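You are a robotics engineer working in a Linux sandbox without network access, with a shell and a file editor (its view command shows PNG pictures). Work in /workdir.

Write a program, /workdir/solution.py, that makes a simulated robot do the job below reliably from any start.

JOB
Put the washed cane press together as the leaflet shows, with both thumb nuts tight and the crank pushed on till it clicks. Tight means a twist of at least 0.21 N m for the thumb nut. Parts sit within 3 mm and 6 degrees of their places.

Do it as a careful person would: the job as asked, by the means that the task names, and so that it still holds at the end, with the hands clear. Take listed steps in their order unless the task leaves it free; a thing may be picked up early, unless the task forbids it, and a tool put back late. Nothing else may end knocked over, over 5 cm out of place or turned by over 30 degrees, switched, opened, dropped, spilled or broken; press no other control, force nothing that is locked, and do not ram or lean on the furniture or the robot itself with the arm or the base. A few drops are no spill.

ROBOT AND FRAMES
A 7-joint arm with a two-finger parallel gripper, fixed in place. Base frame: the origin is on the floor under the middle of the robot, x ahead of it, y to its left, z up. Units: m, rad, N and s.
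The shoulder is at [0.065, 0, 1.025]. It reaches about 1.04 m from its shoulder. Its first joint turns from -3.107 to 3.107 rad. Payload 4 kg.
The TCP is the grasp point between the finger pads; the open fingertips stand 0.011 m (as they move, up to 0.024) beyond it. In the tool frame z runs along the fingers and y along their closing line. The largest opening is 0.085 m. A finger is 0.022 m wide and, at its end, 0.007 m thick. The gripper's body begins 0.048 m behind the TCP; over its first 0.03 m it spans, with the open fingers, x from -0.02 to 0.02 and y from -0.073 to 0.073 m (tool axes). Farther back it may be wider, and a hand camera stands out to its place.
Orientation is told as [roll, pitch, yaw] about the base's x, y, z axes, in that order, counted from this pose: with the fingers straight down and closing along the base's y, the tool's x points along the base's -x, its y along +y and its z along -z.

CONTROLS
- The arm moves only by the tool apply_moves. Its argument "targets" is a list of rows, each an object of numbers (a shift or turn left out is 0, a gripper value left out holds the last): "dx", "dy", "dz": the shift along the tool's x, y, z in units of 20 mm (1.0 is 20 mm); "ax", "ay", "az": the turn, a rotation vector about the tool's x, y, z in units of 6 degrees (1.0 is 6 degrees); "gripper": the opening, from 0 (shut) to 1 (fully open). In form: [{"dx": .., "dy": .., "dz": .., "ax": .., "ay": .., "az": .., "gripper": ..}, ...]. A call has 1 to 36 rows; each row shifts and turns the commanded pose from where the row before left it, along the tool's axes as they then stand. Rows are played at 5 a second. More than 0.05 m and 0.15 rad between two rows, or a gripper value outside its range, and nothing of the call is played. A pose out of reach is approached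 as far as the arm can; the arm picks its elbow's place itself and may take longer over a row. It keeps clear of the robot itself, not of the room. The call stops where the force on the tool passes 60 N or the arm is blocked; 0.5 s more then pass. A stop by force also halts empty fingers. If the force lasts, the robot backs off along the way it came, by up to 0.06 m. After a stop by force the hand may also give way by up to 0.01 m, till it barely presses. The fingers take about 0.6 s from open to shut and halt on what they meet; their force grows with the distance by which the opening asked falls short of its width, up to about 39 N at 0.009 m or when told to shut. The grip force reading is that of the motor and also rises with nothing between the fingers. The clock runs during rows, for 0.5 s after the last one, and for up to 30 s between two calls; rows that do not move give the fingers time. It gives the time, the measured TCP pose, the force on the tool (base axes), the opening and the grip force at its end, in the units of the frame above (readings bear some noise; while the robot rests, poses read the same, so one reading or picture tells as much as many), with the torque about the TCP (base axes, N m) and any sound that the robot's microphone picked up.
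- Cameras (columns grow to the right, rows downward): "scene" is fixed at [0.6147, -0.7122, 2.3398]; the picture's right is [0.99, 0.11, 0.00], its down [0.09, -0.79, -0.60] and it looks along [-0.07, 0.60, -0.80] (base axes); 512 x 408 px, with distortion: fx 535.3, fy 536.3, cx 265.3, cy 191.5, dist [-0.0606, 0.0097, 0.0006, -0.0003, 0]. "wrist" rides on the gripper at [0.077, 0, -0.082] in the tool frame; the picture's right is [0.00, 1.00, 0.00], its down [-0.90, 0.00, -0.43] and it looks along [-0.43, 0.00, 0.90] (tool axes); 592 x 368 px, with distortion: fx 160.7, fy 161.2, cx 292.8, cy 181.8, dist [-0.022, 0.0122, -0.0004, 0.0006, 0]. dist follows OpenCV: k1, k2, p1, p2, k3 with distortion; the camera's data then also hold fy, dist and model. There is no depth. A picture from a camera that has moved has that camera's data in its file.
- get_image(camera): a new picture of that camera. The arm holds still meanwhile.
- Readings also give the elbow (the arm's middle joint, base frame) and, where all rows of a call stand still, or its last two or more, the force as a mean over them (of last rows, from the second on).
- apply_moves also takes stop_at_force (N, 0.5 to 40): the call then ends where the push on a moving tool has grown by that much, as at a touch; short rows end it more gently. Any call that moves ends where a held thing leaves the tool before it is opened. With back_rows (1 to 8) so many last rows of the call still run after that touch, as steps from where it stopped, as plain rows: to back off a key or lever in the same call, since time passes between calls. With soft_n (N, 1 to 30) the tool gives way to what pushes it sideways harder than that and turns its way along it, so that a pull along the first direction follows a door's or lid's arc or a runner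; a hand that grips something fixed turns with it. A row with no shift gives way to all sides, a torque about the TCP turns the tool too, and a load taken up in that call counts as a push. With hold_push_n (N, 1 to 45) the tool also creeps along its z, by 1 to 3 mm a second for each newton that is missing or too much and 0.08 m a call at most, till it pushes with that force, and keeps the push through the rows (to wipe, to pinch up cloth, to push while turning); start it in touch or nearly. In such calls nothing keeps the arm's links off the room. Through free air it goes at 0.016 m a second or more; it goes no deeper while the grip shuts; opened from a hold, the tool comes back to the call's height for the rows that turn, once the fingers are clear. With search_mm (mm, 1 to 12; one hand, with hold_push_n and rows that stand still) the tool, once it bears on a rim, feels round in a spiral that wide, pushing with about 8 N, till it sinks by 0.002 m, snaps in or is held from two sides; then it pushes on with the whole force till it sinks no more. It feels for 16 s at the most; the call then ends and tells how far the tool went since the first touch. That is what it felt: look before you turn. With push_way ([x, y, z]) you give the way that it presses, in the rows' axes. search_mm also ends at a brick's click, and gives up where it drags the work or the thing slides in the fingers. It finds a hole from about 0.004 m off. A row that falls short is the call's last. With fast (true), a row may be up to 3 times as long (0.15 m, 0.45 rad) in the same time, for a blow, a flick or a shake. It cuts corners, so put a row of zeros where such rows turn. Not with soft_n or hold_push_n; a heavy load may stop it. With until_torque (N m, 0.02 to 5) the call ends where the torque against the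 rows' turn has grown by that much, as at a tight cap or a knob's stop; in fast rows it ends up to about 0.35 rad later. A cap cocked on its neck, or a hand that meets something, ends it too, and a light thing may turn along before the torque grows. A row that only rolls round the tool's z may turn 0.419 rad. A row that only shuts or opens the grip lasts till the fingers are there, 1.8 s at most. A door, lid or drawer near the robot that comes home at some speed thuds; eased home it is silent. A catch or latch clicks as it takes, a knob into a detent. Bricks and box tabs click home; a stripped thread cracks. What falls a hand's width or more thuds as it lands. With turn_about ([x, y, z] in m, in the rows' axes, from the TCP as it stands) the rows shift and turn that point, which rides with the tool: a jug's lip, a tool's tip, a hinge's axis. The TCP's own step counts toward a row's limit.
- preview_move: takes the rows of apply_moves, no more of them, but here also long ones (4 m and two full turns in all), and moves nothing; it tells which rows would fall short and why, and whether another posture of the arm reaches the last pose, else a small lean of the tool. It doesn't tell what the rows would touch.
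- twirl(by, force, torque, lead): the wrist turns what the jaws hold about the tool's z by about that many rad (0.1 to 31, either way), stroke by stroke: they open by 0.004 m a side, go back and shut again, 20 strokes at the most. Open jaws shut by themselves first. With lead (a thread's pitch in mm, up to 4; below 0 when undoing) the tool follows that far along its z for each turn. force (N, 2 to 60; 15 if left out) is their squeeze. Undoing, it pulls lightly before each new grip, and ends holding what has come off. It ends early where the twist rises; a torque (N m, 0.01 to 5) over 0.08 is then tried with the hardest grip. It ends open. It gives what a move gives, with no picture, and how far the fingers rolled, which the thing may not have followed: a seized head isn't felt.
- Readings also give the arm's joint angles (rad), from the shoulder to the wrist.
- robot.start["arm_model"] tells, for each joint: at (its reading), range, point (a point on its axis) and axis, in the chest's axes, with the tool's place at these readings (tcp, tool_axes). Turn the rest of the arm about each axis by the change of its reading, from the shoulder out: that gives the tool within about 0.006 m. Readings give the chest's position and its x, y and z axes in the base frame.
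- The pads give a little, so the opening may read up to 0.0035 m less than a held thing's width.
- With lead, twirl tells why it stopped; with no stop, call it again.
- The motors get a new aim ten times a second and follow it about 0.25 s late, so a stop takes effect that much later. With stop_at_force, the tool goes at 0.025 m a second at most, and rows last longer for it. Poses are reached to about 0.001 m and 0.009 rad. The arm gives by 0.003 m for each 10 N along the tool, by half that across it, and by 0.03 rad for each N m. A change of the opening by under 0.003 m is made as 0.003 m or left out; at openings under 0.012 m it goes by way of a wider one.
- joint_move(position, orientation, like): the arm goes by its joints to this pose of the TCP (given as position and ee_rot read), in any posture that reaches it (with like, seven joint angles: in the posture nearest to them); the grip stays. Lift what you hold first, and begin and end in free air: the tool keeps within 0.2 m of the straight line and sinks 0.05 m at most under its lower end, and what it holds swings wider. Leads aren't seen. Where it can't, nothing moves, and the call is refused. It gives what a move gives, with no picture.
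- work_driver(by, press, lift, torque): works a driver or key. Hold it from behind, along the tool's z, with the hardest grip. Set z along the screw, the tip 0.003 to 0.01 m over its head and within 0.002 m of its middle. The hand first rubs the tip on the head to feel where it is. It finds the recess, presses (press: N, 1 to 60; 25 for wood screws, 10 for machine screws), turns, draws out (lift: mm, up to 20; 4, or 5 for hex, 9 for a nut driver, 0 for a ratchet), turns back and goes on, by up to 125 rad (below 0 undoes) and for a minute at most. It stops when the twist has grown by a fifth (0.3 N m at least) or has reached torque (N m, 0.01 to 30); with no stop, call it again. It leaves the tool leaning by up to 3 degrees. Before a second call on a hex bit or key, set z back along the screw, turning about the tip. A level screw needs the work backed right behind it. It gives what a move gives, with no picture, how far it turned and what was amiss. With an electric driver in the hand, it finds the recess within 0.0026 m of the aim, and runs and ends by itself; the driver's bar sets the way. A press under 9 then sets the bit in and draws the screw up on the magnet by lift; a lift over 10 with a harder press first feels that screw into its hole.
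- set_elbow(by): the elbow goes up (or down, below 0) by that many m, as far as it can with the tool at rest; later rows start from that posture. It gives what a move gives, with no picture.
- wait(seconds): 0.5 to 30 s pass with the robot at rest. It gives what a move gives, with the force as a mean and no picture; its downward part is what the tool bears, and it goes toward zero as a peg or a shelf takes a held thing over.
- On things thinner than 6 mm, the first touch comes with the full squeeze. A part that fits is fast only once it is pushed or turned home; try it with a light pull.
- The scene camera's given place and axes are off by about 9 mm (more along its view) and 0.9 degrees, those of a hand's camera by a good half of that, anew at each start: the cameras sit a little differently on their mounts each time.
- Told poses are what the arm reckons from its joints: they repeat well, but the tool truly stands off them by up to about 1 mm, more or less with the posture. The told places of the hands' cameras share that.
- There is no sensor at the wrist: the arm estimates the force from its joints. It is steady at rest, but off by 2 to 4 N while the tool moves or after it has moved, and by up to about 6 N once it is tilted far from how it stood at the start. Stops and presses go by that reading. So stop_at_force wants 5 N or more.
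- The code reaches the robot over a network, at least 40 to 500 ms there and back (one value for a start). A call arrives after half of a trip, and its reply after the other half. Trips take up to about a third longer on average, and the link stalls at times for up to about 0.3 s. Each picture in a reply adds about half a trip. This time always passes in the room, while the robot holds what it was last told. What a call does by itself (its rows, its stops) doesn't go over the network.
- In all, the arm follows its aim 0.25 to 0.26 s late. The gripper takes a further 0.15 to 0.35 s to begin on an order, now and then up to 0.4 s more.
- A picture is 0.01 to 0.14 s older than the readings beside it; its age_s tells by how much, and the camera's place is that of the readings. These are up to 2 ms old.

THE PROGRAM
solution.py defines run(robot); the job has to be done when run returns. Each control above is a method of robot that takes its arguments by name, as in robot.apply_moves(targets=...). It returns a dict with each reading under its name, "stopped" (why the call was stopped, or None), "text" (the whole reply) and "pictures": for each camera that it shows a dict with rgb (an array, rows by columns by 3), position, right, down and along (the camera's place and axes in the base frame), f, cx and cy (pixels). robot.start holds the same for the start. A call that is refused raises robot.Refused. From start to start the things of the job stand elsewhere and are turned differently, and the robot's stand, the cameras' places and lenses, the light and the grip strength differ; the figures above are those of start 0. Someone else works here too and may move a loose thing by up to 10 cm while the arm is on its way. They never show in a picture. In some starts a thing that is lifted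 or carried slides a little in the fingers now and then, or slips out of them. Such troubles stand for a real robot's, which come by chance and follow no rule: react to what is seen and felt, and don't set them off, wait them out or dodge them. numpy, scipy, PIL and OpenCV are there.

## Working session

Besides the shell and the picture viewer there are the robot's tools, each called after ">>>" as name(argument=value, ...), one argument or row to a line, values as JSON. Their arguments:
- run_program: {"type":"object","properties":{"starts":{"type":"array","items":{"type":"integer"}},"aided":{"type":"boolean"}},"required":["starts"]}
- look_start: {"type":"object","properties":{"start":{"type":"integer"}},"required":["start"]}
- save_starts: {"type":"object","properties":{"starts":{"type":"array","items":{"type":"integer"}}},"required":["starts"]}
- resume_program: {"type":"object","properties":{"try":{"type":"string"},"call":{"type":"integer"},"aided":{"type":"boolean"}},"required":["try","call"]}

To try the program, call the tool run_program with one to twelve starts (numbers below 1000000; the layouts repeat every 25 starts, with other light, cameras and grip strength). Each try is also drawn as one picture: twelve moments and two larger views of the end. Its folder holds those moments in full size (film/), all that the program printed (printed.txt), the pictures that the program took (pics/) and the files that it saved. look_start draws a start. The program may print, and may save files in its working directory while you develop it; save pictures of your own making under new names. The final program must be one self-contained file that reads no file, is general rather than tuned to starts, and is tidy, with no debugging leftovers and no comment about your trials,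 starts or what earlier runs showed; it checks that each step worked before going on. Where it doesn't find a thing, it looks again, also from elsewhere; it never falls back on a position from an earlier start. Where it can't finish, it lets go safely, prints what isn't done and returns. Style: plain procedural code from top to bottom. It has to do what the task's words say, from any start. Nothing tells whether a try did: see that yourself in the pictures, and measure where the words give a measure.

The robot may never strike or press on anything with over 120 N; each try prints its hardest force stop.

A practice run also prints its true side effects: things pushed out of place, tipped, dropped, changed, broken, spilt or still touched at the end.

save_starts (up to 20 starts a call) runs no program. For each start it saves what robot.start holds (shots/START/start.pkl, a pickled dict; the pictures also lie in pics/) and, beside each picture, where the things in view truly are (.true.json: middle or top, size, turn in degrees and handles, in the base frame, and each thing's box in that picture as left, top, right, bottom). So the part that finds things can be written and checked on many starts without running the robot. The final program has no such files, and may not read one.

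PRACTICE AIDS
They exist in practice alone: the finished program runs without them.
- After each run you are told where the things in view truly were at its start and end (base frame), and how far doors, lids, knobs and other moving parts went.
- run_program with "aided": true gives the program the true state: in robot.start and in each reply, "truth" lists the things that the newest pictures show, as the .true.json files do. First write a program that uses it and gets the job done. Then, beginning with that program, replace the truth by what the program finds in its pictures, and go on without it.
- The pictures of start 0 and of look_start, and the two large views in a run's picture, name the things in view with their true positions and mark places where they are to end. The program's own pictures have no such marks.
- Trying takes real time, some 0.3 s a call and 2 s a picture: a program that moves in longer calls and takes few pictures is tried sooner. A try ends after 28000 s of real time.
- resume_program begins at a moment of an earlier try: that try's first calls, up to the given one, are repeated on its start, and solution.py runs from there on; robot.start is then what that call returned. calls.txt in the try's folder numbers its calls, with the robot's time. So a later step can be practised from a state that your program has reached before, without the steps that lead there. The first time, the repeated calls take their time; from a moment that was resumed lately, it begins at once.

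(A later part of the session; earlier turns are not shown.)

View /workdir/v/g1.png

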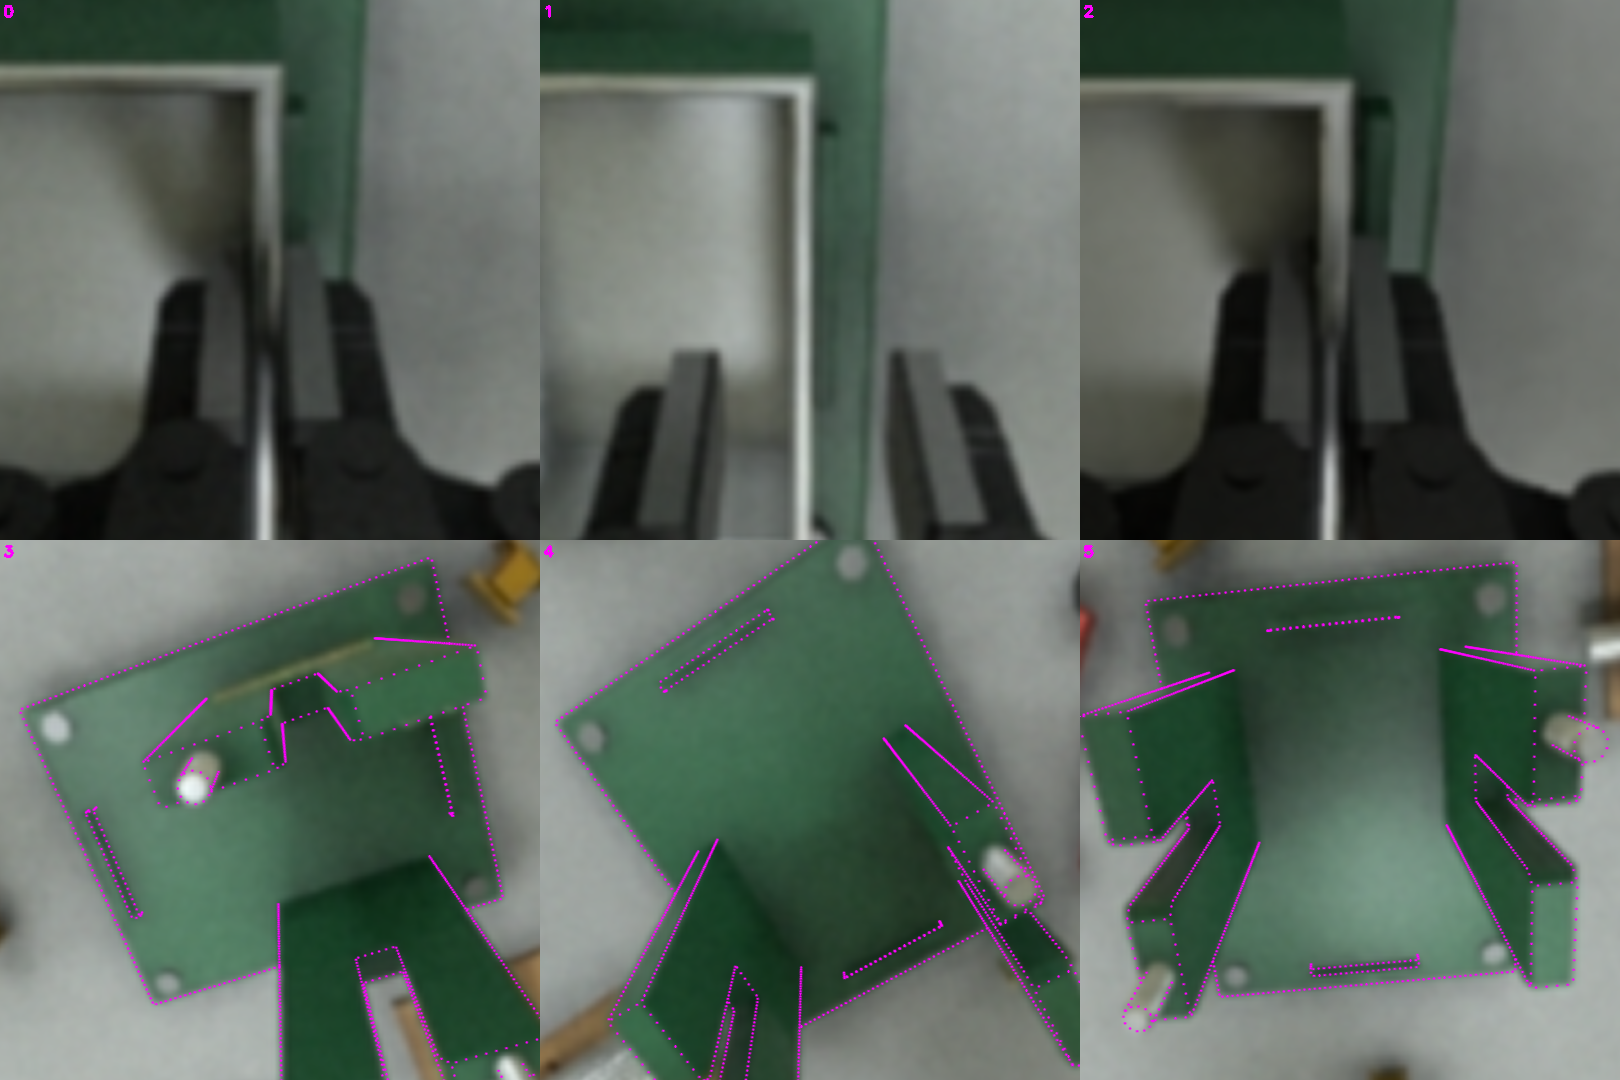

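```bash
cd /workdir; ls; wc -l src/*; cat src/a_shapes.py src/b_hand.py
```

```text
a.txt
b.txt
base0.py
build.py
cal.pkl
cal2.pkl
cal3.pkl
data.py
dbg.py
dev.py
ex1.py
ex10.py
ex11.py
ex2.py
ex3.py
ex4.py
ex5.py
ex6.py
ex7.py
ex8.py
ex9.py
fitframe.py
fitlib.py
fitparts.py
fitshape.py
frames_scene.pkl
mont.py
parts.py
pics
runs
shots
show.py
solution.py
src
src_v1
start0
t1.py
t10.py
t11.py
t12.py
t13.py
t14.py
t15.py
t16.py
t17.py
t18.py
t19.py
t2.py
t20.py
t21.py
t22.py
t23.py
t24.py
t25.py
t26.py
t3.py
t4.py
t5.py
t6.py
t7.py
t8.py
t9.py
v
view.py
  185 src/a_shapes.py
   40 src/b_hand.py
  214 src/c_vision.py
  137 src/d_arm.py
  154 src/e_find.py
  183 src/f_plan.py
  259 src/g_work.py
  184 src/h_job.py
 1356 total
"""Puts the cane press together in the leaflet's order.

Every thing is a set of convex solids. Its pose comes from fitting the edges of these solids to the hand
camera's pictures; the same solids serve to plan grips and paths that touch nothing else.
Poses are 4 x 4 matrices in m. The press frame's axes: x to the crank side, y to the back, z up from the table.
"""
from functools import lru_cache
from itertools import product
from types import SimpleNamespace

import cv2
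import numpy as np
from numpy.linalg import inv, norm
from scipy.spatial import ConvexHull
from scipy.spatial.transform import Rotation

MM = 0.001
PI = np.pi
X, Y, Z = np.eye(3)
W = SimpleNamespace()       # what is known of the robot and the table at present


# ---------------------------------------------------------------- poses and solids

def pose(place=(0, 0, 0), turn=(0, 0, 0)):
    """A pose from a place and a rotation vector or matrix."""
    T = np.eye(4)
    T[:3, 3] = place
    T[:3, :3] = turn if np.ndim(turn) == 2 else Rotation.from_rotvec(turn).as_matrix()
    return T


def spin(turn):
    return pose(turn=turn)


def carry(T, points):
    return np.asarray(points) @ T[:3, :3].T + T[:3, 3]


def turn_of(T):
    return Rotation.from_matrix(T[:3, :3]).as_rotvec()


def apart(A, B):
    """Distance and angle between two poses."""
    return norm(A[:3, 3] - B[:3, 3]), norm(turn_of(inv(A) @ B))


def nudged(T, step, about):
    """T shifted by step[:3] and turned by step[3:] about a point, all in the outer axes."""
    return pose(about + step[:3], step[3:]) @ pose(-about) @ T


def box(x0, x1, y0, y1, z0, z1):
    return np.array(list(product((x0, x1), (y0, y1), (z0, z1))), float)


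def lathe(axis, profile, centre=(0, 0), sides=28):
    """A solid of revolution about an axis (0, 1, 2) from (height, radius) pairs."""
    turns = np.arange(sides) * 2 * PI / sides
    points = [(h, centre[0] + r * np.cos(t), centre[1] + r * np.sin(t)) for h, r in profile for t in turns]
    return np.roll(points, axis, axis=1)


def hexagon(profile, roll):
    return carry(spin(roll * X), lathe(0, profile, sides=6))


def tray(x, y, height, wall):
    return [box(-x, x, -y, y, 0, 3), box(-x, wall - x, -y, y, 3, height), box(x - wall, x, -y, y, 3, height),
            box(wall - x, x - wall, -y, wall - y, 3, height), box(wall - x, x - wall, y - wall, y, 3, height)]


def depths(model, points):
    """How far each point lies outside each solid (negative inside)."""
    return np.maximum.reduceat(points @ model.planes[:, :3].T + model.planes[:, 3], model.first, axis=1)


def make_model(solids_mm, spacing=2.0):
    """Face planes of the solids, and points along their free edges with direction and the two face normals."""
    solids = [np.asarray(s, float) * MM for s in solids_mm]
    planes, first, edges = [], [], []
    for k, corners in enumerate(solids):
        hull = ConvexHull(corners)
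        first.append(len(planes))
        planes += list(np.unique(hull.equations.round(7), axis=0))
        for i, side in product(range(len(hull.simplices)), range(3)):
            j = hull.neighbors[i, side]
            if j > i and hull.equations[i, :3] @ hull.equations[j, :3] < 0.9999:
                ends = corners[np.delete(hull.simplices[i], side)]
                edges.append((k, ends[0], ends[1] - ends[0], hull.equations[[i, j], :3]))
    owner, start, run, normals = (np.array(column) for column in zip(*edges))
    corners = np.vstack(solids)
    model = SimpleNamespace(solids=solids, corners=corners, planes=np.array(planes), first=np.array(first),
                            middle=(corners.min(0) + corners.max(0)) / 2, half=np.ptp(corners, axis=0) / 2)
    model.radius = norm(corners - model.middle, axis=1).max()
    length = norm(run, axis=1)
    count = np.maximum(1, np.round(length / (spacing * MM)).astype(int))
    e = np.repeat(np.arange(len(edges)), count)
    points = start[e] + run[e] * np.concatenate([(np.arange(n) + 0.5) / n for n in count])[:, None]
    along, normals = run[e] / length[e, None], normals[e]
    free = np.ones(len(points), bool)
    for k in (0, 1):
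        beyond = np.cross(along, normals[:, k])
        beyond *= np.sign((beyond * normals[:, 1 - k]).sum(1))[:, None]
        outside = depths(model, points + 2e-4 * beyond - 1e-4 * normals[:, k])
        outside[np.arange(len(points)), owner[e]] = 1
        free &= outside.min(1) > 0
    model.points, model.along, model.normals = points[free], along[free], normals[free]
    model.length = (length / count)[e][free]
    model.sharp = (model.normals[:, 0] * model.normals[:, 1]).sum(1) < 0.8
    return model


def gap(first, A, second, B):
    """About how far two models stand apart at the poses A and B; below zero they overlap."""
    least = 0.03
    for model, other, T in ((first, second, inv(A) @ B), (second, first, inv(B) @ A)):
        points = carry(T, other.points)
        points = points[(np.abs(points - model.middle) < model.half + least).all(1)]
        least = depths(model, points).min(initial=least)
    return least


def is_hidden(model, eye, points):
    """Whether the solids block the line from the eye to each point (model axes)."""
    height = model.planes[:, :3] @ eye + model.planes[:, 3] + 5e-5
    slope = (points - eye) @ model.planes[:, :3].T
    slope[np.abs(slope) < 1e-12] = 1e-12
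    meet = -height / slope
    enter = np.maximum.reduceat(np.where(slope < 0, meet, 0), model.first, axis=1)
    leave = np.minimum.reduceat(np.where(slope > 0, meet, 1), model.first, axis=1)
    return (np.maximum(enter, 0) < np.minimum(leave, 1)).any(1)


# ---------------------------------------------------------------- the press and its parts (sizes in mm)

BASE_TOP, SLOT_FOOT, CHEEK_TOP, STUD_TOP = 10, 107, 198, 223
STUDS = [(55, 28), (-55, -28)]


def frame_solids():
    solids = [box(-85, 85, -130, 75, 0, BASE_TOP), box(-30, 30, -119, -115, BASE_TOP, BASE_TOP + 4.5),
              box(-30, 30, 58, 62, BASE_TOP, BASE_TOP + 4.5)]
    post = [(8.6, SLOT_FOOT), (42, SLOT_FOOT), (42, CHEEK_TOP), (11.5, CHEEK_TOP), (8.6, CHEEK_TOP - 5)]
    for side in (1, -1):
        solids.append(box(49 * side, 61 * side, -42, 42, BASE_TOP, SLOT_FOOT))
        solids += [[(x * side, y * end, z) for x in (49, 61) for y, z in post] for end in (1, -1)]
    return solids + [lathe(2, [(CHEEK_TOP, 3.7), (STUD_TOP, 3.7)], stud, 12) for stud in STUDS]


def roller_solids(shaft_end):
    return [lathe(0, [(-40.4, 24), (40.4, 24)]), lathe(0, [(-47.6, 10.2), (47.6, 10.2)], sides=16),
            lathe(0, [(-68, 8), (shaft_end, 8)], sides=16)]


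def block_solids():
    flange = [(11.4, 4), (11.4, 33), (8.5, 33), (7.6, 29.6), (7.6, 7.4), (8.5, 4)]
    core = [(7, 0), (8.2, 1.7), (8.2, 35.3), (7, 37)]
    return [[(x * side, y, z) for y in (-14, 14) for x, z in flange] for side in (1, -1)] + [
        [(x, y * side, z) for x in (-7.6, 7.6) for side in (1, -1) for y, z in core]]


MODELS = {
    "frame": make_model(frame_solids(), 3),
    "pan": make_model(tray(46.3, 85, 31.6, 2.6) + [box(-43.7, 43.7, -30, -27.7, 3, 21)], 3),
    "strainer": make_model(tray(42.2, 25, 22.6, 2.8) + [box(-10.7, 10.7, -3, 3, 3, 52)]),
    "drive roller": make_model(roller_solids(76) + [hexagon([(76, 7.6), (91, 7.6), (95, 4.95)], PI / 2)], 2),
    "block": make_model(block_solids(), 1.5),
    "pressure roller": make_model(roller_solids(68), 2.5),
    "yoke": make_model([box(-70, 70, -42, 42, 0, 7.5), box(-21.5, 21.5, -7, 7, 7.5, 32.3),
                        box(50, 60, -7.3, 7.3, -22, 0), box(-60, -50, -7.3, 7.3, -22, 0)]
                       + [lathe(2, [(7.5, 5), (7.7, 5)], stud, 16) for stud in STUDS], 2.5),
    "nut": make_model([lathe(2, [(5.2, 15.5), (18.2, 15.5)], sides=24), lathe(2, [(0, 9), (5.2, 9)], sides=16),
                       lathe(2, [(18.2, 3.9), (18.4, 3.9)], sides=12)], 1.5),
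    "crank": make_model([lathe(0, [(0, 13), (28, 13)], sides=24), box(20.4, 26.8, 0, 90, -7, 7),
                         lathe(0, [(26.8, 9), (34, 12.6), (92.4, 12.6), (98, 8.3)], (82, 0), 20),
                         hexagon([(-0.3, 7.85), (0, 7.85)], 0)]),
    "leaflet": make_model([[(x, y, z) for x in (-210, 210) for y, z in ((-95, 0), (-91, 0), (46, 265), (50, 265))],
                           [(x, y, z) for x in (-150, 150) for y, z in ((-88, 0), (96, 0), (30, 220))]], 8),
    "cradle": make_model([box(-50, 50, -85, 85, 0, 9)] + [box(x - 4, x + 4, y - 3, y + 3, 9, 18)
                                                        for x in (-30, 30) for y in (-69, -26, 26, 69)], 4),
    "yoke rest": make_model([box(-35, 35, -45, 45, 0, 6), box(-35, 35, -34, -26, 6, 24), box(-35, 35, 26, 34, 6, 24)], 3),
}


# ---------------------------------------------------------------- the hand (tool axes, mm)

FULL_OPEN = 0.085


def tip_of(opening):
    """How far the fingertips stand beyond the TCP; they swing on links."""
    return np.sqrt(0.0571 ** 2 - (opening / 2 - 0.0049) ** 2) - 0.0325


@lru_cache
def hand_model(opening, whole=True):
    """The fingers and the gripper's body; if whole, also the cameras and the wrist."""
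    half, tip = opening / 2 / MM, tip_of(opening) / MM
    solids = []
    for s in (1, -1):
        solids.append(box(-11, 11, s * half, s * (half + 7.5), tip - 38, tip))
        solids.append([(x, s * y, z) for x in (-11, 11) for y, z in
                       ((half + 7, tip - 6), (half + 12, tip - 12), (half + 15, tip - 38), (half + 7, tip - 38))])
        solids.append([(x, s * y, z) for x in (-19.5, 19.5) for y, z in
                       ((half + 2, tip - 39), (half + 14, tip - 37), (half + 31, tip - 58), (half / 3 + 59, -78),
                        (45, -100), (8, -100), (8, -82), (half + 2, tip - 48))])
    solids += [box(-31, 31, -38, 38, -100, -68), lathe(2, [(-145, 39), (-88, 39)], sides=12)]
    if whole:
        solids += [box(30, 100, -15, 15, -112, -80), box(30, 80, -46, 46, -168, -138), box(-60, -30, -15, 15, -140, -95),
                   lathe(2, [(-360, 46), (-145, 46)], sides=12)]
    return make_model(solids, 4 if whole else 50)


def pad_model():
    """The edges of the two open finger pads that show clearly in the hand camera."""
    model = make_model([box(-10.5, 9.1, s * 45.3, s * 50.7, -25.1, 10.2) for s in (1, -1)]
                       + [box(-10.5, 8.7, s * 42.55, s * 45.3, -25.1, 10.2) for s in (1, -1)], 1)
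    x, y, z = model.points.T / MM
    clear = np.where(np.abs(y) > 45.2, x > 9, (np.abs(y) < 42.6) & (x < 8.5) & (z > -24.6))
    for field in ("points", "along", "normals", "length", "sharp"):
        setattr(model, field, getattr(model, field)[clear])
    return model
```

```bash
cd /workdir; cat src/c_vision.py src/d_arm.py
```

```text
# ---------------------------------------------------------------- pictures

OPPONENT = np.array([[0.58, 0.58, 0.58], [1.4, -1.4, 0], [0.8, 0.8, -1.6]], np.float32)


def make_view(picture, tool=None, opening=None):
    """A picture with its camera's data; tool and opening are given for the hand camera."""
    axes = Rotation.from_matrix(np.column_stack([picture["right"], picture["down"], picture["along"]]))
    told = pose(picture["position"], axes.as_matrix())
    rgb = cv2.GaussianBlur(np.asarray(picture["rgb"], np.float32), (0, 0), 0.6)
    view = SimpleNamespace(rgb=rgb, camera=told, tool=tool, opening=opening, hand=[],
                           focal=np.array([picture["f"], picture.get("fy", picture["f"])]),
                           centre=np.array([picture["cx"], picture["cy"]]),
                           dist=np.array(picture.get("dist", np.zeros(5)), float))
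    if tool is not None:
        view.camera = tool @ W.mount
        view.hand = [(hand_model(round(opening, 3), False), tool)]
    grey = table_grey(rgb)
    view.balanced = rgb / (grey if tool is None or W.tint is None else W.tint * grey.mean())
    view.contrast = (view.balanced * 150) @ OPPONENT.T
    view.colours = {}
    return view


def table_grey(rgb):
    """The colour of the grey table: the middle of the picture's dull, fairly bright pixels."""
    spots = rgb[::3, ::3].reshape(-1, 3) + 1
    spots = spots[spots.min(1) > 0.8 * np.median(spots.min(1))]
    grey = np.median(spots, axis=0)
    for _ in range(3):
        tint = np.ptp(spots / grey, axis=1) / (spots / grey).mean(1)
        grey = np.median(spots[tint <= np.median(tint)], axis=0)
    return grey.astype(np.float32)


def ramp(value, low, high):
    return np.clip((value - low) / (high - low), 0, 1)


def colour_map(view, colour):
    """How well each pixel has this colour, from 0 to 1."""
    if colour not in view.colours:
        r, g, b = np.moveaxis(view.balanced, 2, 0) + 0.03
        top, low = np.maximum(np.maximum(r, g), b), np.minimum(np.minimum(r, g), b)
        strength = (top - low) / top
        hue = (g - b) / np.maximum(r - b, 0.02)
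        warm = ramp(strength, 0.2, 0.35) * ramp(r / top, 0.9, 0.98)
        view.colours[colour] = {
            "green": lambda: ramp(g / np.maximum(r, b), 1.08, 1.2),
            "red": lambda: warm * ramp(hue, 0.24, 0.14) * ramp(r / g, 1.4, 1.7),
            "brown": lambda: warm * ramp(hue, 0.08, 0.16) * ramp(hue, 0.5, 0.4),
            "wood": lambda: warm * ramp(hue, 0.33, 0.43) * ramp(hue, 0.72, 0.62),
            "brass": lambda: warm * ramp(hue, 0.5, 0.6) * ramp(strength, 0.42, 0.58),
            "black": lambda: ramp(top, 0.68, 0.5) * ramp(strength, 0.35, 0.2),
            "steel": lambda: ramp(top, 0.3, 0.5) * ramp(strength, 0.3, 0.18),
        }[colour]().astype(np.float32)
    return view.colours[colour]


def pixels(view, points, camera=None):
    seen = carry(inv(view.camera if camera is None else camera), points)
    depth = np.maximum(seen[..., 2], 1e-3)
    x, y = seen[..., 0] / depth, seen[..., 1] / depth
    k1, k2, p1, p2, k3 = view.dist
    r = np.minimum(x * x + y * y, 6)
    gain = 1 + r * (k1 + r * (k2 + r * k3))
    return np.stack([x * gain + 2 * p1 * x * y + p2 * (r + 2 * x * x),
                     y * gain + p1 * (r + 2 * y * y) + 2 * p2 * x * y], -1) * view.focal + view.centre


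def sample(image, spots):
    spots = np.clip(spots, -1e4, 1e4).astype(np.float32)
    return cv2.remap(image, spots[..., 0], spots[..., 1], cv2.INTER_LINEAR, borderMode=cv2.BORDER_REPLICATE)


def in_sight(view, points, blockers):
    """Which points lie inside the picture with neither the hand nor a blocker in front of them."""
    spots = pixels(view, points)
    shown = ((spots > 3) & (spots < np.array(view.rgb.shape[1::-1]) - 4)).all(1)
    shown &= (points - view.camera[:3, 3]) @ view.camera[:3, 2] > 0.01
    for model, T in view.hand + list(blockers):
        if shown.any():
            back = inv(T)
            shown[shown] = ~is_hidden(model, carry(back, view.camera[:3, 3]), carry(back, points[shown]))
    return shown


def outline(view, model, T, blockers=()):
    """The edge points that show: in model axes, in the picture, their normals there, and their weights."""
    eye = carry(inv(T), view.camera[:3, 3])
    facing = (model.normals * (eye - model.points)[:, None]).sum(2) > 0
    shown = np.flatnonzero((facing[:, 0] != facing[:, 1]) | (facing[:, 0] & model.sharp))
    shown = shown[in_sight(view, carry(T, model.points[shown]), [(model, T), *blockers])]
    points = model.points[shown]
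    spots = pixels(view, carry(T, points))
    run = pixels(view, carry(T, points + model.along[shown] * model.length[shown, None])) - spots
    size = norm(run, axis=1) + 1e-9
    return points, spots, run[:, ::-1] * [1, -1] / size[:, None], np.minimum(size, 4)


def edges_near(view, spots, normals, reach):
    """For each spot the offset along its normal to the likeliest edge, and that edge's clearness."""
    steps = np.arange(-np.ceil(2 * reach) - 2, np.ceil(2 * reach) + 3) / 2
    line = spots[:, None] + steps[:, None] * normals[:, None]
    along = (normals[:, ::-1] * [1, -1])[:, None]
    profile = sum(sample(view.contrast, line + k * along) for k in (-1.2, 0, 1.2)) / 3
    slope = norm(profile[:, 2:] - profile[:, :-2], axis=2)
    left, mid, right = slope[:, :-2], slope[:, 1:-1], slope[:, 2:]
    peak = (mid >= left) & (mid > right)
    offset = np.where(peak, steps[2:-2] + 0.25 * (left - right) / np.minimum(left - 2 * mid + right, -1e-6), 0)
    clear = peak * mid ** 2 / (mid ** 2 + 80)
    best = (np.sqrt(mid) * clear * np.exp(-2 * (offset / reach) ** 2)).argmax(1)
    rows = np.arange(len(spots))
    return offset[rows, best], clear[rows, best]


def fit_edges(sights_at, slack, reaches):
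    """Least squares of model edges on picture edges.

    sights_at(x) lists (view, camera pose, model, model pose, blockers) for the unknowns x, which start at zero
    and are expected to stay within about slack. Returns x.
    """
    x = np.zeros(len(slack))
    free = np.flatnonzero(slack)
    stiffness = 1 / np.square(np.asarray(slack)[free])
    for reach in reaches:
        marks = []
        for view, camera, model, T, blockers in sights_at(x):
            view.camera = camera
            points, spots, normals, weights = outline(view, model, T, blockers)
            offsets, clear = edges_near(view, spots, normals, reach) if len(points) else (weights, weights)
            marks.append((points, spots + normals * offsets[:, None], normals, weights * clear))

        def misses(at):
            return np.concatenate([((pixels(view, carry(T, points), camera) - spots) * normals).sum(1)
                                   for (view, camera, _, T, _), (points, spots, normals, _) in zip(sights_at(at), marks)])

        miss = misses(x)
        slopes = np.column_stack([(misses(x + 1e-5 * np.eye(len(x))[k]) - miss) / 1e-5 for k in free])
        weights = np.concatenate([mark[3] for mark in marks]) / 4
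        step = np.zeros(len(free))
        for _ in range(5):
            trust = slopes.T * (weights / (1 + ((miss + slopes @ step) / (0.25 * reach)) ** 2))
            step = -np.linalg.solve(trust @ slopes + np.diag(stiffness), trust @ miss + stiffness * x[free])
        x[free] += step
    return x


def edge_support(views, model, T, blockers=()):
    """The share of the outline that lies on an edge in the pictures, and the outline's length in pixels."""
    found = total = 0
    for view in views:
        points, spots, normals, weights = outline(view, model, T, blockers)
        if len(points):
            offsets, clear = edges_near(view, spots, normals, 2.5)
            found += (weights * clear * np.exp(-offsets ** 2)).sum()
            total += weights.sum()
    return found / max(total, 20), total


def refine(views, model, T, slack, blockers=(), reaches=(3, 2, 1.5, 1.5), axes=np.eye(3), about=None):
    """The pose near T that fits best. slack: expected shifts and turns along and about the given axes."""
    about = carry(T, model.middle) if about is None else about

    def moved(x):
        return nudged(T, np.concatenate([axes @ x[:3], axes @ x[3:]]), about)

    def sights_at(x):
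        at = moved(x)
        return [(view, view.camera, model, at, blockers) for view in views]

    return moved(fit_edges(sights_at, slack, reaches))


def edge_field(contrast, blur):
    """Edge directions as doubled angles, so that both sides of a line count alike and clutter cancels."""
    smooth = cv2.GaussianBlur(contrast, (0, 0), blur)
    gx, gy = (cv2.Sobel(smooth, cv2.CV_32F, *order) * blur / 4 for order in ((1, 0), (0, 1)))
    xx, yy, xy = (gx * gx).sum(2), (gy * gy).sum(2), (gx * gy).sum(2)
    return np.dstack([xx - yy, 2 * xy]) / (xx + yy + 60)[..., None]


def slide(views, model, T, shifts, blockers=()):
    """How well the outline would lie on edges after each of these small shifts."""
    score, total = np.zeros(len(shifts)), 0
    for view in views:
        points, _, normals, weights = outline(view, model, T, blockers)
        if len(points):
            if not hasattr(view, "field"):
                view.field = edge_field(view.contrast, 0.7)
            some = slice(None, None, 1 + len(points) // 120)
            doubled = np.column_stack([normals[:, 0] ** 2 - normals[:, 1] ** 2, 2 * normals[:, 0] * normals[:, 1]])
            field = sample(view.field, pixels(view, carry(T, points[some]) + shifts[:, None]))
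            score += (field * doubled[some]).sum(2) @ weights[some] * weights.sum() / weights[some].sum()
            total += weights.sum()
    return score / max(total, 20)


def shift_grid(span, step, first=X, second=Y):
    steps = np.arange(-round(span / step), round(span / step) + 1) * step
    return np.array([a * first + b * second for a, b in product(steps, steps)])


def best_fit(views, model, starts, shifts, slack, blockers=(), keep=3, **how):
    """Slides the model from each start pose, refines the most promising and returns the best supported."""
    tried = []
    for T in starts:
        score = slide(views, model, T, shifts, blockers)
        tried.append((score.max(), pose(shifts[score.argmax()]) @ T))
    tried.sort(key=lambda pair: -pair[0])
    fits = [refine(views, model, T, slack, blockers, **how) for _, T in tried[:keep]]
    return max(fits, key=lambda T: edge_support(views, model, T, blockers)[0])


# ---------------------------------------------------------------- the arm

SHOULDER = np.array([0.06, 0, 1.025])
UPPER_ARM, FOREARM, WRIST, LONGEST = 0.4208, 0.3143, 0.3095, 0.728
DOWN = np.diag([-1.0, 1, -1])
FLIP = np.diag([-1.0, -1, 1])


class Setback(Exception):
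    """A move that did not work out, and may work when tried afresh."""


def bearing(place):
    return np.arctan2(place[1] - SHOULDER[1], place[0] - SHOULDER[0])


def heading(angle):
    return np.array([np.cos(angle), np.sin(angle), 0])


def upright(place, yaw):
    """The tool pointing down, with its camera on the side that yaw points to."""
    return pose(place, Rotation.from_rotvec((yaw + PI) * Z).as_matrix() @ DOWN)


def posture(T):
    """Joint angles that reach T with the elbow straight up, or None."""
    wrist = T[:3, 3] - WRIST * T[:3, 2] - SHOULDER
    out = np.hypot(wrist[0], wrist[1])
    span = np.hypot(out, wrist[2])
    if not 0.25 < span < LONGEST or out < 0.14:
        return None
    swing = np.arctan2(wrist[1], wrist[0])
    elbow = np.arccos((span ** 2 - UPPER_ARM ** 2 - FOREARM ** 2) / (2 * UPPER_ARM * FOREARM))
    lift = np.arctan2(out, wrist[2]) - np.arctan2(FOREARM * np.sin(elbow), UPPER_ARM + FOREARM * np.cos(elbow))
    ahead, cos, sin = heading(swing), np.cos(lift + elbow), np.sin(lift + elbow)
    rest = np.array([cos * ahead - sin * Z, [-ahead[1], ahead[0], 0], sin * ahead + cos * Z]) @ T[:3, :3] @ FLIP
    side = 1 if rest[0, 2] > 0 else -1
    twist, roll = np.arctan2(side * rest[1, 2], side * rest[0, 2]), np.arctan2(side * rest[2, 1], -side * rest[2, 0])
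    bend = side * np.arccos(np.clip(rest[2, 2], -1, 1))
    return np.array([swing, lift, 0, elbow, -twist, bend, -roll]) if abs(bend) < 1.99 and abs(roll) < 2.97 else None


def tool_at(joints):
    T = pose(SHOULDER, joints[0] * Z) @ spin(joints[1] * Y) @ pose(UPPER_ARM * Z, -joints[2] * Z)
    T = T @ spin(joints[3] * Y) @ pose(FOREARM * Z, -joints[4] * Z) @ spin(joints[5] * Y)
    return T @ pose(WRIST * Z, -joints[6] * Z) @ spin(FLIP)


def within_reach(T):
    """T, drawn toward the shoulder's axis as far as the arm's length and the wrist's bend ask."""
    inward = -heading(bearing(T[:3, 3] - WRIST * T[:3, 2]))
    drawn = T.copy()
    for _ in range(70):
        if posture(drawn) is not None:
            return drawn
        drawn[:3, 3] += 0.004 * inward
    return T


def note(reply):
    W.reply = reply
    W.tool = pose(reply["position"], Rotation.from_euler("xyz", reply["ee_rot"]).as_matrix() @ DOWN)
    W.opening = reply["opening"]
    W.clicked |= any(sound in str(reply.get("heard")) for sound in ("click", "snap"))
    if W.held and W.opening < 0.5 * W.grip.width:
        thing, W.held = W.held, None
        thing.pose, thing.dropped_at = None, carry(W.tool @ W.in_hand, MODELS[thing.kind].middle)
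        raise Setback(f"the {thing.kind} left the fingers")
    return reply


def between(A, B, share):
    return pose(A[:3, 3] + share * (B[:3, 3] - A[:3, 3]), A[:3, :3]) @ spin(share * turn_of(inv(A) @ B))


def line(A, B, step, turn=0.12):
    """Evenly spaced poses after A, up to B."""
    distance, angle = apart(A, B)
    count = int(np.ceil(max(distance / step, angle / turn, 1)))
    return [between(A, B, (k + 1) / count) for k in range(count)]


def play(poses, **options):
    """Moves the tool through the poses; tells whether it got to the end."""
    rows = []
    for A, B in zip([W.tool] + poses, poses):
        step = inv(A) @ B
        values = [*step[:3, 3] / 0.02, *turn_of(step) / np.radians(6)]
        rows.append(dict(zip(("dx", "dy", "dz", "ax", "ay", "az"), map(float, values))))
    for k in range(0, len(rows), 36):
        if note(W.robot.apply_moves(targets=rows[k:k + 36], **options))["stopped"]:
            return False
    return True


def move(poses):
    """Moves through free air."""
    if not play(poses):
        raise Setback(W.reply["stopped"])


def go(goal, step=0.03):
    move(line(W.tool, goal, step))


def set_fingers(opening):
    rows = [{"gripper": float(np.clip(opening / FULL_OPEN, 0, 1))}] + [{"dz": 0.0}] * 3
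    return note(W.robot.apply_moves(targets=rows))


def swing_to(T):
    angles = Rotation.from_matrix(T[:3, :3] @ DOWN).as_euler("xyz")
    if note(W.robot.joint_move(position=T[:3, 3].tolist(), orientation=angles.tolist(), like=posture(T).tolist()))["stopped"]:
        raise Setback(W.reply["stopped"])


def settle(goal):
    """Goes to a nearby pose in free air and takes out what the arm falls short by."""
    for _ in range(3):
        go(goal, 0.01)
        distance, angle = apart(W.tool, goal)
        if distance < 0.0006 and angle < 0.006:
            return


def press(way, force, rows=3, **options):
    """Pushes along a direction (base axes) with a steady force."""
    return note(W.robot.apply_moves(targets=[{"dz": 0.0}] * rows, hold_push_n=force,
                                    push_way=(way @ W.tool[:3, :3]).tolist(), **options))


def look():
    note(W.robot.wait(seconds=0.5))
    return make_view(W.robot.get_image(camera="wrist")["pictures"]["wrist"], W.tool, W.opening)
```

```bash
cd /workdir; cat src/e_find.py src/f_plan.py
```

```text
# ---------------------------------------------------------------- finding things on the table

CELL = 0.004
GRID = np.moveaxis(np.mgrid[-0.25:1.0:CELL, -0.9:1.0:CELL], 0, -1)
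LEVEL = np.zeros(3)


def looks(colour, solids, period, lies=(LEVEL,), lift=0.0):
    """How a thing shows: its colour and the solids that have it, the yaw after which it looks the same,
    the turns in which it can lie, and how high its usual support is."""
    return SimpleNamespace(colour=colour, solids=solids, period=period, lies=lies, rests=(LEVEL,), lift=lift)


LOOKS = {
    "frame": looks("green", [0], 2 * PI),
    "yoke": looks("green", [0], PI, (LEVEL, 0.5 * X, -0.5 * X)),
    "strainer": looks("red", [0, 1, 2, 3, 4], PI),
    "crank": looks("brown", [2], 2 * PI),
    "pan": looks("steel", [0], 2 * PI),
    "pressure roller": looks("black", [0], PI, lift=0.009),
    "drive roller": looks("steel", [0], 2 * PI, lift=0.009),
    "block": looks("brass", [0, 1, 2], PI),
    "nut": looks("black", [0], 0.1),
    "cradle": looks("wood", [0], PI),
    "yoke rest": looks("wood", [0], PI),
    "leaflet": looks("steel", [0], 2 * PI),
}


def lying(kind, turn, spot=(0, 0), yaw=0.0):
    """The pose of a thing that lies on the table, turned so, with its middle over the spot."""
    model, T = MODELS[kind], spin(yaw * Z) @ spin(turn)
    foot = carry(T, model.corners)[:, 2].min()
    return pose([*(spot - carry(T, model.middle)[:2]), W.table - foot]) @ T


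def top_view(views, height, blockers):
    """The pictures laid out on a level plane, averaged over those that show each spot."""
    points = np.dstack([GRID, np.full(GRID.shape[:2], height)])
    coarse = cv2.resize(points, None, fx=1 / 3, fy=1 / 3)
    total, weights = 1e-3, 1e-3
    for view in views:
        shown = in_sight(view, coarse.reshape(-1, 3), blockers).reshape(coarse.shape[:2]).astype(np.float32)
        shown = cv2.resize(cv2.erode(shown, np.ones((3, 3))), points.shape[1::-1])
        weight = (shown / np.square(points - view.camera[:3, 3]).sum(2) ** 2)[..., None]
        total, weights = total + weight * sample(view.balanced, pixels(view, points)), weights + weight
    balanced = (total / weights).astype(np.float32)
    return SimpleNamespace(balanced=balanced, colours={}, field=edge_field(150 * balanced @ OPPONENT.T, 0.8))


def footprint(solids, T, origin, shape):
    """The cells that the solids cover, seen from above; origin is the place of the first cell."""
    mask = np.zeros(shape, np.uint8)
    for corners in solids:
        spots = (carry(T, corners)[:, :2] - origin)[:, ::-1] / CELL * 16
        cv2.fillConvexPoly(mask, cv2.convexHull(spots.round().astype(np.int32)), 255, cv2.LINE_AA, 4)
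    return mask.astype(np.float32) / 255


def likely_spots(top, kind, turn, allowed, count):
    """The poses at which the thing's colour and outline match the top view best."""
    model, shows = MODELS[kind], LOOKS[kind]
    half = int(model.radius / CELL) + 4
    yaws = np.arange(0, min(shows.period, 2 * PI) - 0.01, min(0.008 / model.radius, 0.3))
    scores = []
    for yaw in yaws:
        place = (lying(kind, turn, yaw=yaw), -half * CELL, (2 * half + 1,) * 2)
        whole, tinted = footprint(model.solids, *place), footprint([model.solids[k] for k in shows.solids], *place)
        edges = edge_field(np.dstack([whole * 200] * 3), 0.8)
        colours = tinted / tinted.sum()
        if shows.colour != "steel":
            ring = cv2.dilate(whole, np.ones((7, 7))) - cv2.dilate(whole, np.ones((3, 3)))
            colours -= 0.7 * ring / ring.sum()
        scores.append(cv2.filter2D(colour_map(top, shows.colour), -1, colours) + 1.5 * sum(
            cv2.filter2D(top.field[..., k], -1, edges[..., k]) for k in (0, 1)) / norm(edges, axis=2).sum())
    best, which, found = np.max(scores, 0) * allowed, np.argmax(scores, 0), []
    for _ in range(count):
        cell = np.unravel_index(best.argmax(), best.shape)
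        found.append((best[cell], GRID[cell], yaws[which[cell]]))
        best[norm(GRID - GRID[cell], axis=2) < max(0.02, 0.4 * model.radius)] = 0
    return found


def colour_fill(views, kind, T, blockers):
    """How well the thing's inside has its colour in the pictures."""
    shows = LOOKS[kind]
    mixer = np.random.default_rng(0)
    points = carry(T, np.vstack([0.2 * corners.mean(0) + 0.8 * mixer.dirichlet([1.5 / len(corners)] * len(corners), 60) @ corners
                                 for corners in (MODELS[kind].solids[k] for k in shows.solids)]))
    values = [sample(colour_map(view, shows.colour), pixels(view, points)[None])[0][in_sight(view, points, blockers)]
              for view in views]
    return np.concatenate(values + [[0]]).mean()


def likeness(views, kind, T, blockers=()):
    return edge_support(views, MODELS[kind], T, blockers)[0] * (0.3 + 0.7 * colour_fill(views, kind, T, blockers))


def best_views(views, kind, T, blockers, count):
    points = carry(T, MODELS[kind].points[::5])
    return sorted(views, key=lambda view: -in_sight(view, points, blockers).mean() ** 2
                  / norm(points.mean(0) - view.camera[:3, 3]))[:count]


def fit_near(views, kind, T, blockers, span=0.01, twist=0.12):
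    """The best pose of a lying thing near T; also tried end for end, where only details tell its ends apart."""
    model, period = MODELS[kind], LOOKS[kind].period
    twists = [0] if period < 1 else [a + b for a in (0, -twist, twist) for b in np.arange(0, period - 0.1, PI)]
    starts = [nudged(T, np.r_[0, 0, 0, 0, 0, a], carry(T, model.middle)) for a in twists]
    tilt = 0.05 if kind == "yoke" else 0
    slack = [0.005, 0.005, 0.003 if kind == "yoke" or LOOKS[kind].lift else 0.0007, tilt, tilt, 0.15 * (period > 1)]
    return best_fit(views, model, starts, shift_grid(span, 0.0015), slack, blockers)


def solid_things(*but):
    """Model and pose of all that stands on the table or in the press."""
    return [(MODELS[thing.kind], thing.pose) for thing in W.things
            if thing.pose is not None and thing is not W.held and all(thing is not other for other in but)]


def middle_of(thing):
    return carry(thing.pose, MODELS[thing.kind].middle)


def search(views, things, near=None):
    """Looks for these things in the pictures, anywhere in reach or only round a place, and sets their poses."""
    tops = {}
    region = (norm(GRID - SHOULDER[:2], axis=2) > 0.18) & (norm(GRID - SHOULDER[:2], axis=2) < 0.95)
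    region &= norm(GRID - W.frame[:2, 3], axis=2) < 0.75 if near is None else norm(GRID - near[:2], axis=2) < 0.18
    for thing in things:
        thing.pose = None
    for thing in things:
        kind, shows, blockers = thing.kind, LOOKS[thing.kind], solid_things()
        height = 0.03 if MODELS[kind].half[2] > 0.0135 else 0.012
        if height not in tops:
            tops[height] = top_view(views, W.table + height, blockers)
        free = region.astype(np.float32)
        if shows.colour != "wood":
            for other in W.things:
                if other.pose is not None and other is not W.held and LOOKS[other.kind].colour != "wood":
                    free *= 1 - footprint(MODELS[other.kind].solids, other.pose, GRID[0, 0], free.shape)
        spots = [(score, pose(shows.lift * Z) @ lying(kind, turn, spot, yaw))
                 for turn in shows.lies for score, spot, yaw in likely_spots(tops[height], kind, turn, free, 4)]
        thing.score = 0.3
        for count, (_, T) in enumerate(sorted(spots, key=lambda pair: -pair[0])):
            clearest = best_views(views, kind, T, blockers, 4)
            T = fit_near(clearest, kind, T, blockers)
            score = likeness(clearest, kind, T, blockers)
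            if score > thing.score:
                thing.score, thing.pose = score, T
            if thing.score > 0.45 and count + 1 >= len(shows.lies):
                break


# ---------------------------------------------------------------- grips and ways

def pinch(point, closing, width, bite, room=16, cost=0.0, way=-Z):
    """A place to hold a part (mm): the point between the pads, their closing line, the part's width there,
    how far beyond the point the fingers may reach along their way, and how much wider they open."""
    return SimpleNamespace(point=np.array(point) * MM, closing=closing, width=width * MM, bite=bite * MM,
                           opening=min((width + room) * MM, FULL_OPEN), cost=cost, way=way)


def roller_pinches():
    return [pinch((0, 0, 0), np.cos(a) * Y + np.sin(a) * Z, 48, 12 - 14 * abs(a), 14, abs(a),
                  np.sin(a) * Y - np.cos(a) * Z) for a in (0, 0.2, -0.2, 0.35, -0.35)]


PINCHES = {
    "pan": [pinch((0, -83.7, 22), Y, 2.7, 14, 22), pinch((0, -83.7, 22), Y, 2.7, 8, 16, 0.4),
            pinch((0, -28.8, 14), Y, 2.5, 8, 22, 1),
            pinch((45, 0, 22), X, 2.7, 14, 22, 1), pinch((-45, 0, 22), X, 2.7, 14, 22, 1)],
    "strainer": [pinch((0, 0, 44), Y, 6, 12), pinch((0, 0, 44), X, 22, 12, cost=0.1)],
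    "drive roller": roller_pinches(),
    "block": [pinch((0, 0, 27), X, 23, 7.5, 14), pinch((0, 0, 24), Y, 28, 10, 14, 1)],
    "pressure roller": roller_pinches(),
    "yoke": [pinch((0, 0, 22), Y, 14, 11), pinch((0, 0, 22), X, 43, 11, cost=0.1)],
    "nut": [pinch((0, 0, 11), heading(k * PI / 6), 31.5, 7, 14) for k in range(6)],
    "crank": [pinch((x, 0, 0), Y, 26, 10.5, 14, 0.04 * (7 - x)) for x in (7, 5, 3, 1)]
    + [pinch((50, 82, 0), Y, 25, 10, 14, 0.3)],
}


@lru_cache
def grips_of(kind):
    """Each pinch with the camera on either side and with leans about the closing line; poses in the part's axes."""
    grips = []
    for spot, side, lean in product(PINCHES[kind], (1, -1), np.radians(np.arange(-48, 49, 6))):
        along = Rotation.from_rotvec(lean * spot.closing).apply(spot.way)
        depth = (spot.bite - 0.011 * abs(np.sin(lean))) / np.cos(lean)
        axes = np.column_stack([np.cross(side * spot.closing, along), side * spot.closing, along])
        grips.append(SimpleNamespace(**vars(spot), pose=pose(spot.point + along * (depth - tip_of(spot.width)), axes)))
    return grips


def lean_of(T):
    return np.arccos(np.clip(-T[2, 2], -1, 1))


def way_up(T, height):
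    """Poses from T straight up to the height, drawn in where the arm's length asks."""
    rise = max(height - T[2, 3], 0)
    way = [within_reach(pose(h * Z) @ T) for h in np.linspace(0, rise, 2 + int(rise / 0.03))]
    crowding = 0.36 - norm(way[-1][:2, 3] - SHOULDER[:2])
    if crowding > 0:
        way += line(way[-1], pose(crowding * heading(bearing(way[-1][:3, 3]))) @ way[-1], 0.03)
    return way


def backed_off(T, distance, out=Z):
    """T moved in the plane of the pads, as nearly along the way out as that allows."""
    way = out - out @ T[:3, 1] * T[:3, 1]
    return within_reach(pose(distance * way / norm(way)) @ T)


def clearance(model, poses, obstacles):
    """The least gap between a model at these poses and the obstacles or the table."""
    least = 0.03
    for T in poses:
        corners = carry(T, model.corners)
        least = min(least, corners[:, 2].min() - W.table + 0.002)
        for other, P in obstacles:
            others = carry(P, other.corners)
            if (corners.min(0) < others.max(0) + least).all() and (others.min(0) < corners.max(0) + least).all():
                least = min(least, gap(model, T, other, P))
        if least < 0:
            break
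    return least


def strain(T):
    """How awkward a tool pose is for the arm; infinite where the arm can't work."""
    joints = posture(T) if lean_of(T) < 1.05 and abs(T[2, 1]) < 0.87 else None
    if joints is None or (T[:3, 3] - WRIST * T[:3, 2])[2] < W.table + 0.2:
        return np.inf
    outward = -T[:3, 2] @ heading(bearing(T[:3, 3]))
    return (lean_of(T) ** 2 + 2 * max(abs(joints[6]) - 2.4, 0) ** 2 + 2 * max(0.35 - abs(joints[5]), 0)
            + 2 * max(0.4 - joints[3], 0) + 0.02 * abs(joints[6]) + 2 * max(outward - 0.3, 0))


def place(T, entry=0.02, out=Z, seat=False):
    """Where a part lies or is to go, and how far and which way it moves straight to come free from there."""
    return SimpleNamespace(pose=T, entry=entry, out=out, seat=seat)


def way_gap(spot, grip, kind, obstacles):
    """The least gap on the way between a place and carrying height, with the open hand or with the part in it."""
    T, model, hand = spot.pose @ grip.pose, MODELS[kind], hand_model(grip.opening)
    free = pose((spot.entry + 0.005) * spot.out) @ T
    way = [T, backed_off(T, 0.015, spot.out)] + way_up(backed_off(T, 0.03, spot.out), W.table + 0.31)
    if any(posture(step) is None for step in way + [free]):
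        return -1
    least = 0.03
    for solid, poses, against, allowance in (
            (hand, [T, backed_off(T, 0.015), backed_off(T, 0.03)], [(model, spot.pose)], 0.003),
            (hand_model(grip.width), [T], obstacles, 0), (hand, way, obstacles, 0),
            (model, [step @ inv(grip.pose) for step in way_up(pose(0.01 * Z) @ free, W.table + 0.31)], obstacles, 0.003)):
        if least > 0:
            least = min(least, clearance(solid, poses, against) + allowance)
    return least


def cheapest_route(costs, seats):
    """The (place, grip) pairs that lead from place 0 to a seat in at most three moves; costs[place, grip]."""
    to_go, moves = np.where(seats, 0, np.inf), {}
    for _ in range(3):
        arrivals = costs + to_go[:, None]
        totals = costs + arrivals.min(0) + 2
        for k in np.flatnonzero(totals.min(1) < to_go):
            grip = totals[k].argmin()
            to_go[k], moves[k] = totals[k, grip], (grip, arrivals[:, grip].argmin())
    route, k = [], 0
    while k in moves:
        grip, after = moves[k]
        route += [(k, grip), (after, grip)]
        k = after
    return route


def plan_move(thing, goals):
    """The easiest grip and the place to go next, on a route that ends at one of the goals that are seats."""
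    obstacles, grips, places = solid_things(thing), grips_of(thing.kind), [place(thing.pose)] + goals
    costs = np.array([[grip.cost / 2 + strain(spot.pose @ grip.pose) for grip in grips] for spot in places])
    seats, checked = np.array([spot.seat for spot in places]), set()
    if thing.kind == "crank":       # it can only be pushed on straight when held by the hub
        costs[np.ix_(seats, [grip.point[1] > 0 for grip in grips])] = np.inf
    while route := cheapest_route(costs, seats):
        fresh = [pair for pair in route if pair not in checked]
        if not fresh:
            return grips[route[0][1]], places[route[1][0]]
        k, g = fresh[0]
        least = way_gap(places[k], grips[g], thing.kind, obstacles)
        costs[k, g] += 150 * max(0.006 - least, 0) if least > 0.001 else np.inf
        checked.add((k, g))


def parking_places(thing):
    """Poses on free stretches of the table where a part can be put down for a new grip."""
    hull = ConvexHull(W.known_table).equations
    spots = GRID[::5, ::5].reshape(-1, 2)
    spots = spots[(spots @ hull[:, :2].T + hull[:, 2]).max(1) < -0.04]
    taken = np.vstack([carry(T, model.points[::4])[:, :2] for model, T in solid_things(thing)])
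    room = np.array([norm(taken - spot, axis=1).min() for spot in spots]) - MODELS[thing.kind].radius
    merit = np.minimum(room, 0.06) - 0.25 * np.abs(norm(spots - SHOULDER[:2], axis=1) - 0.5)
    places = []
    for _ in range(2):
        best = merit.argmax()
        if room[best] > 0.005:
            places += [place(lying(thing.kind, turn, spots[best], yaw))
                       for turn in LOOKS[thing.kind].rests for yaw in np.arange(12) * PI / 6]
        merit[norm(spots - spots[best], axis=1) < 0.12] = -1
    return places


def travel(goal):
    """Up, across by the joints at a height that clears the press and the leaflet, and down to the goal."""
    load = [(hand_model(round(W.opening, 3), False), np.eye(4))] + ([(MODELS[W.held.kind], W.in_hand)] if W.held else [])
    corners = np.vstack([carry(T, model.corners) for model, T in load])
    tall = [(MODELS[thing.kind], thing.pose) for thing in W.things if thing.kind == "leaflet" and thing.pose is not None]
    for height in W.table + np.arange(0.27, 0.5, 0.015):
        up, down = way_up(W.tool, height), way_up(goal, height)
        start, end = posture(up[-1]), posture(down[-1])
        if end is None:
            continue
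        across = [tool_at(q) for q in np.linspace(W.reply["joint angles"] if start is None else start, end, 15)]
        if (min(carry(T, corners)[:, 2].min() for T in across) > W.table + 0.25
                and min(clearance(model, [T @ P for T in across], tall) for model, P in load) > 0.025):
            break
    else:
        raise Setback("there is no free way across")
    if len(up) > 2 or W.tool[2, 3] < height - 0.002:
        move(up[1:])
    swing_to(down[-1])
    if apart(down[-1], goal)[0] > 0.002:
        move(down[-2::-1])
```

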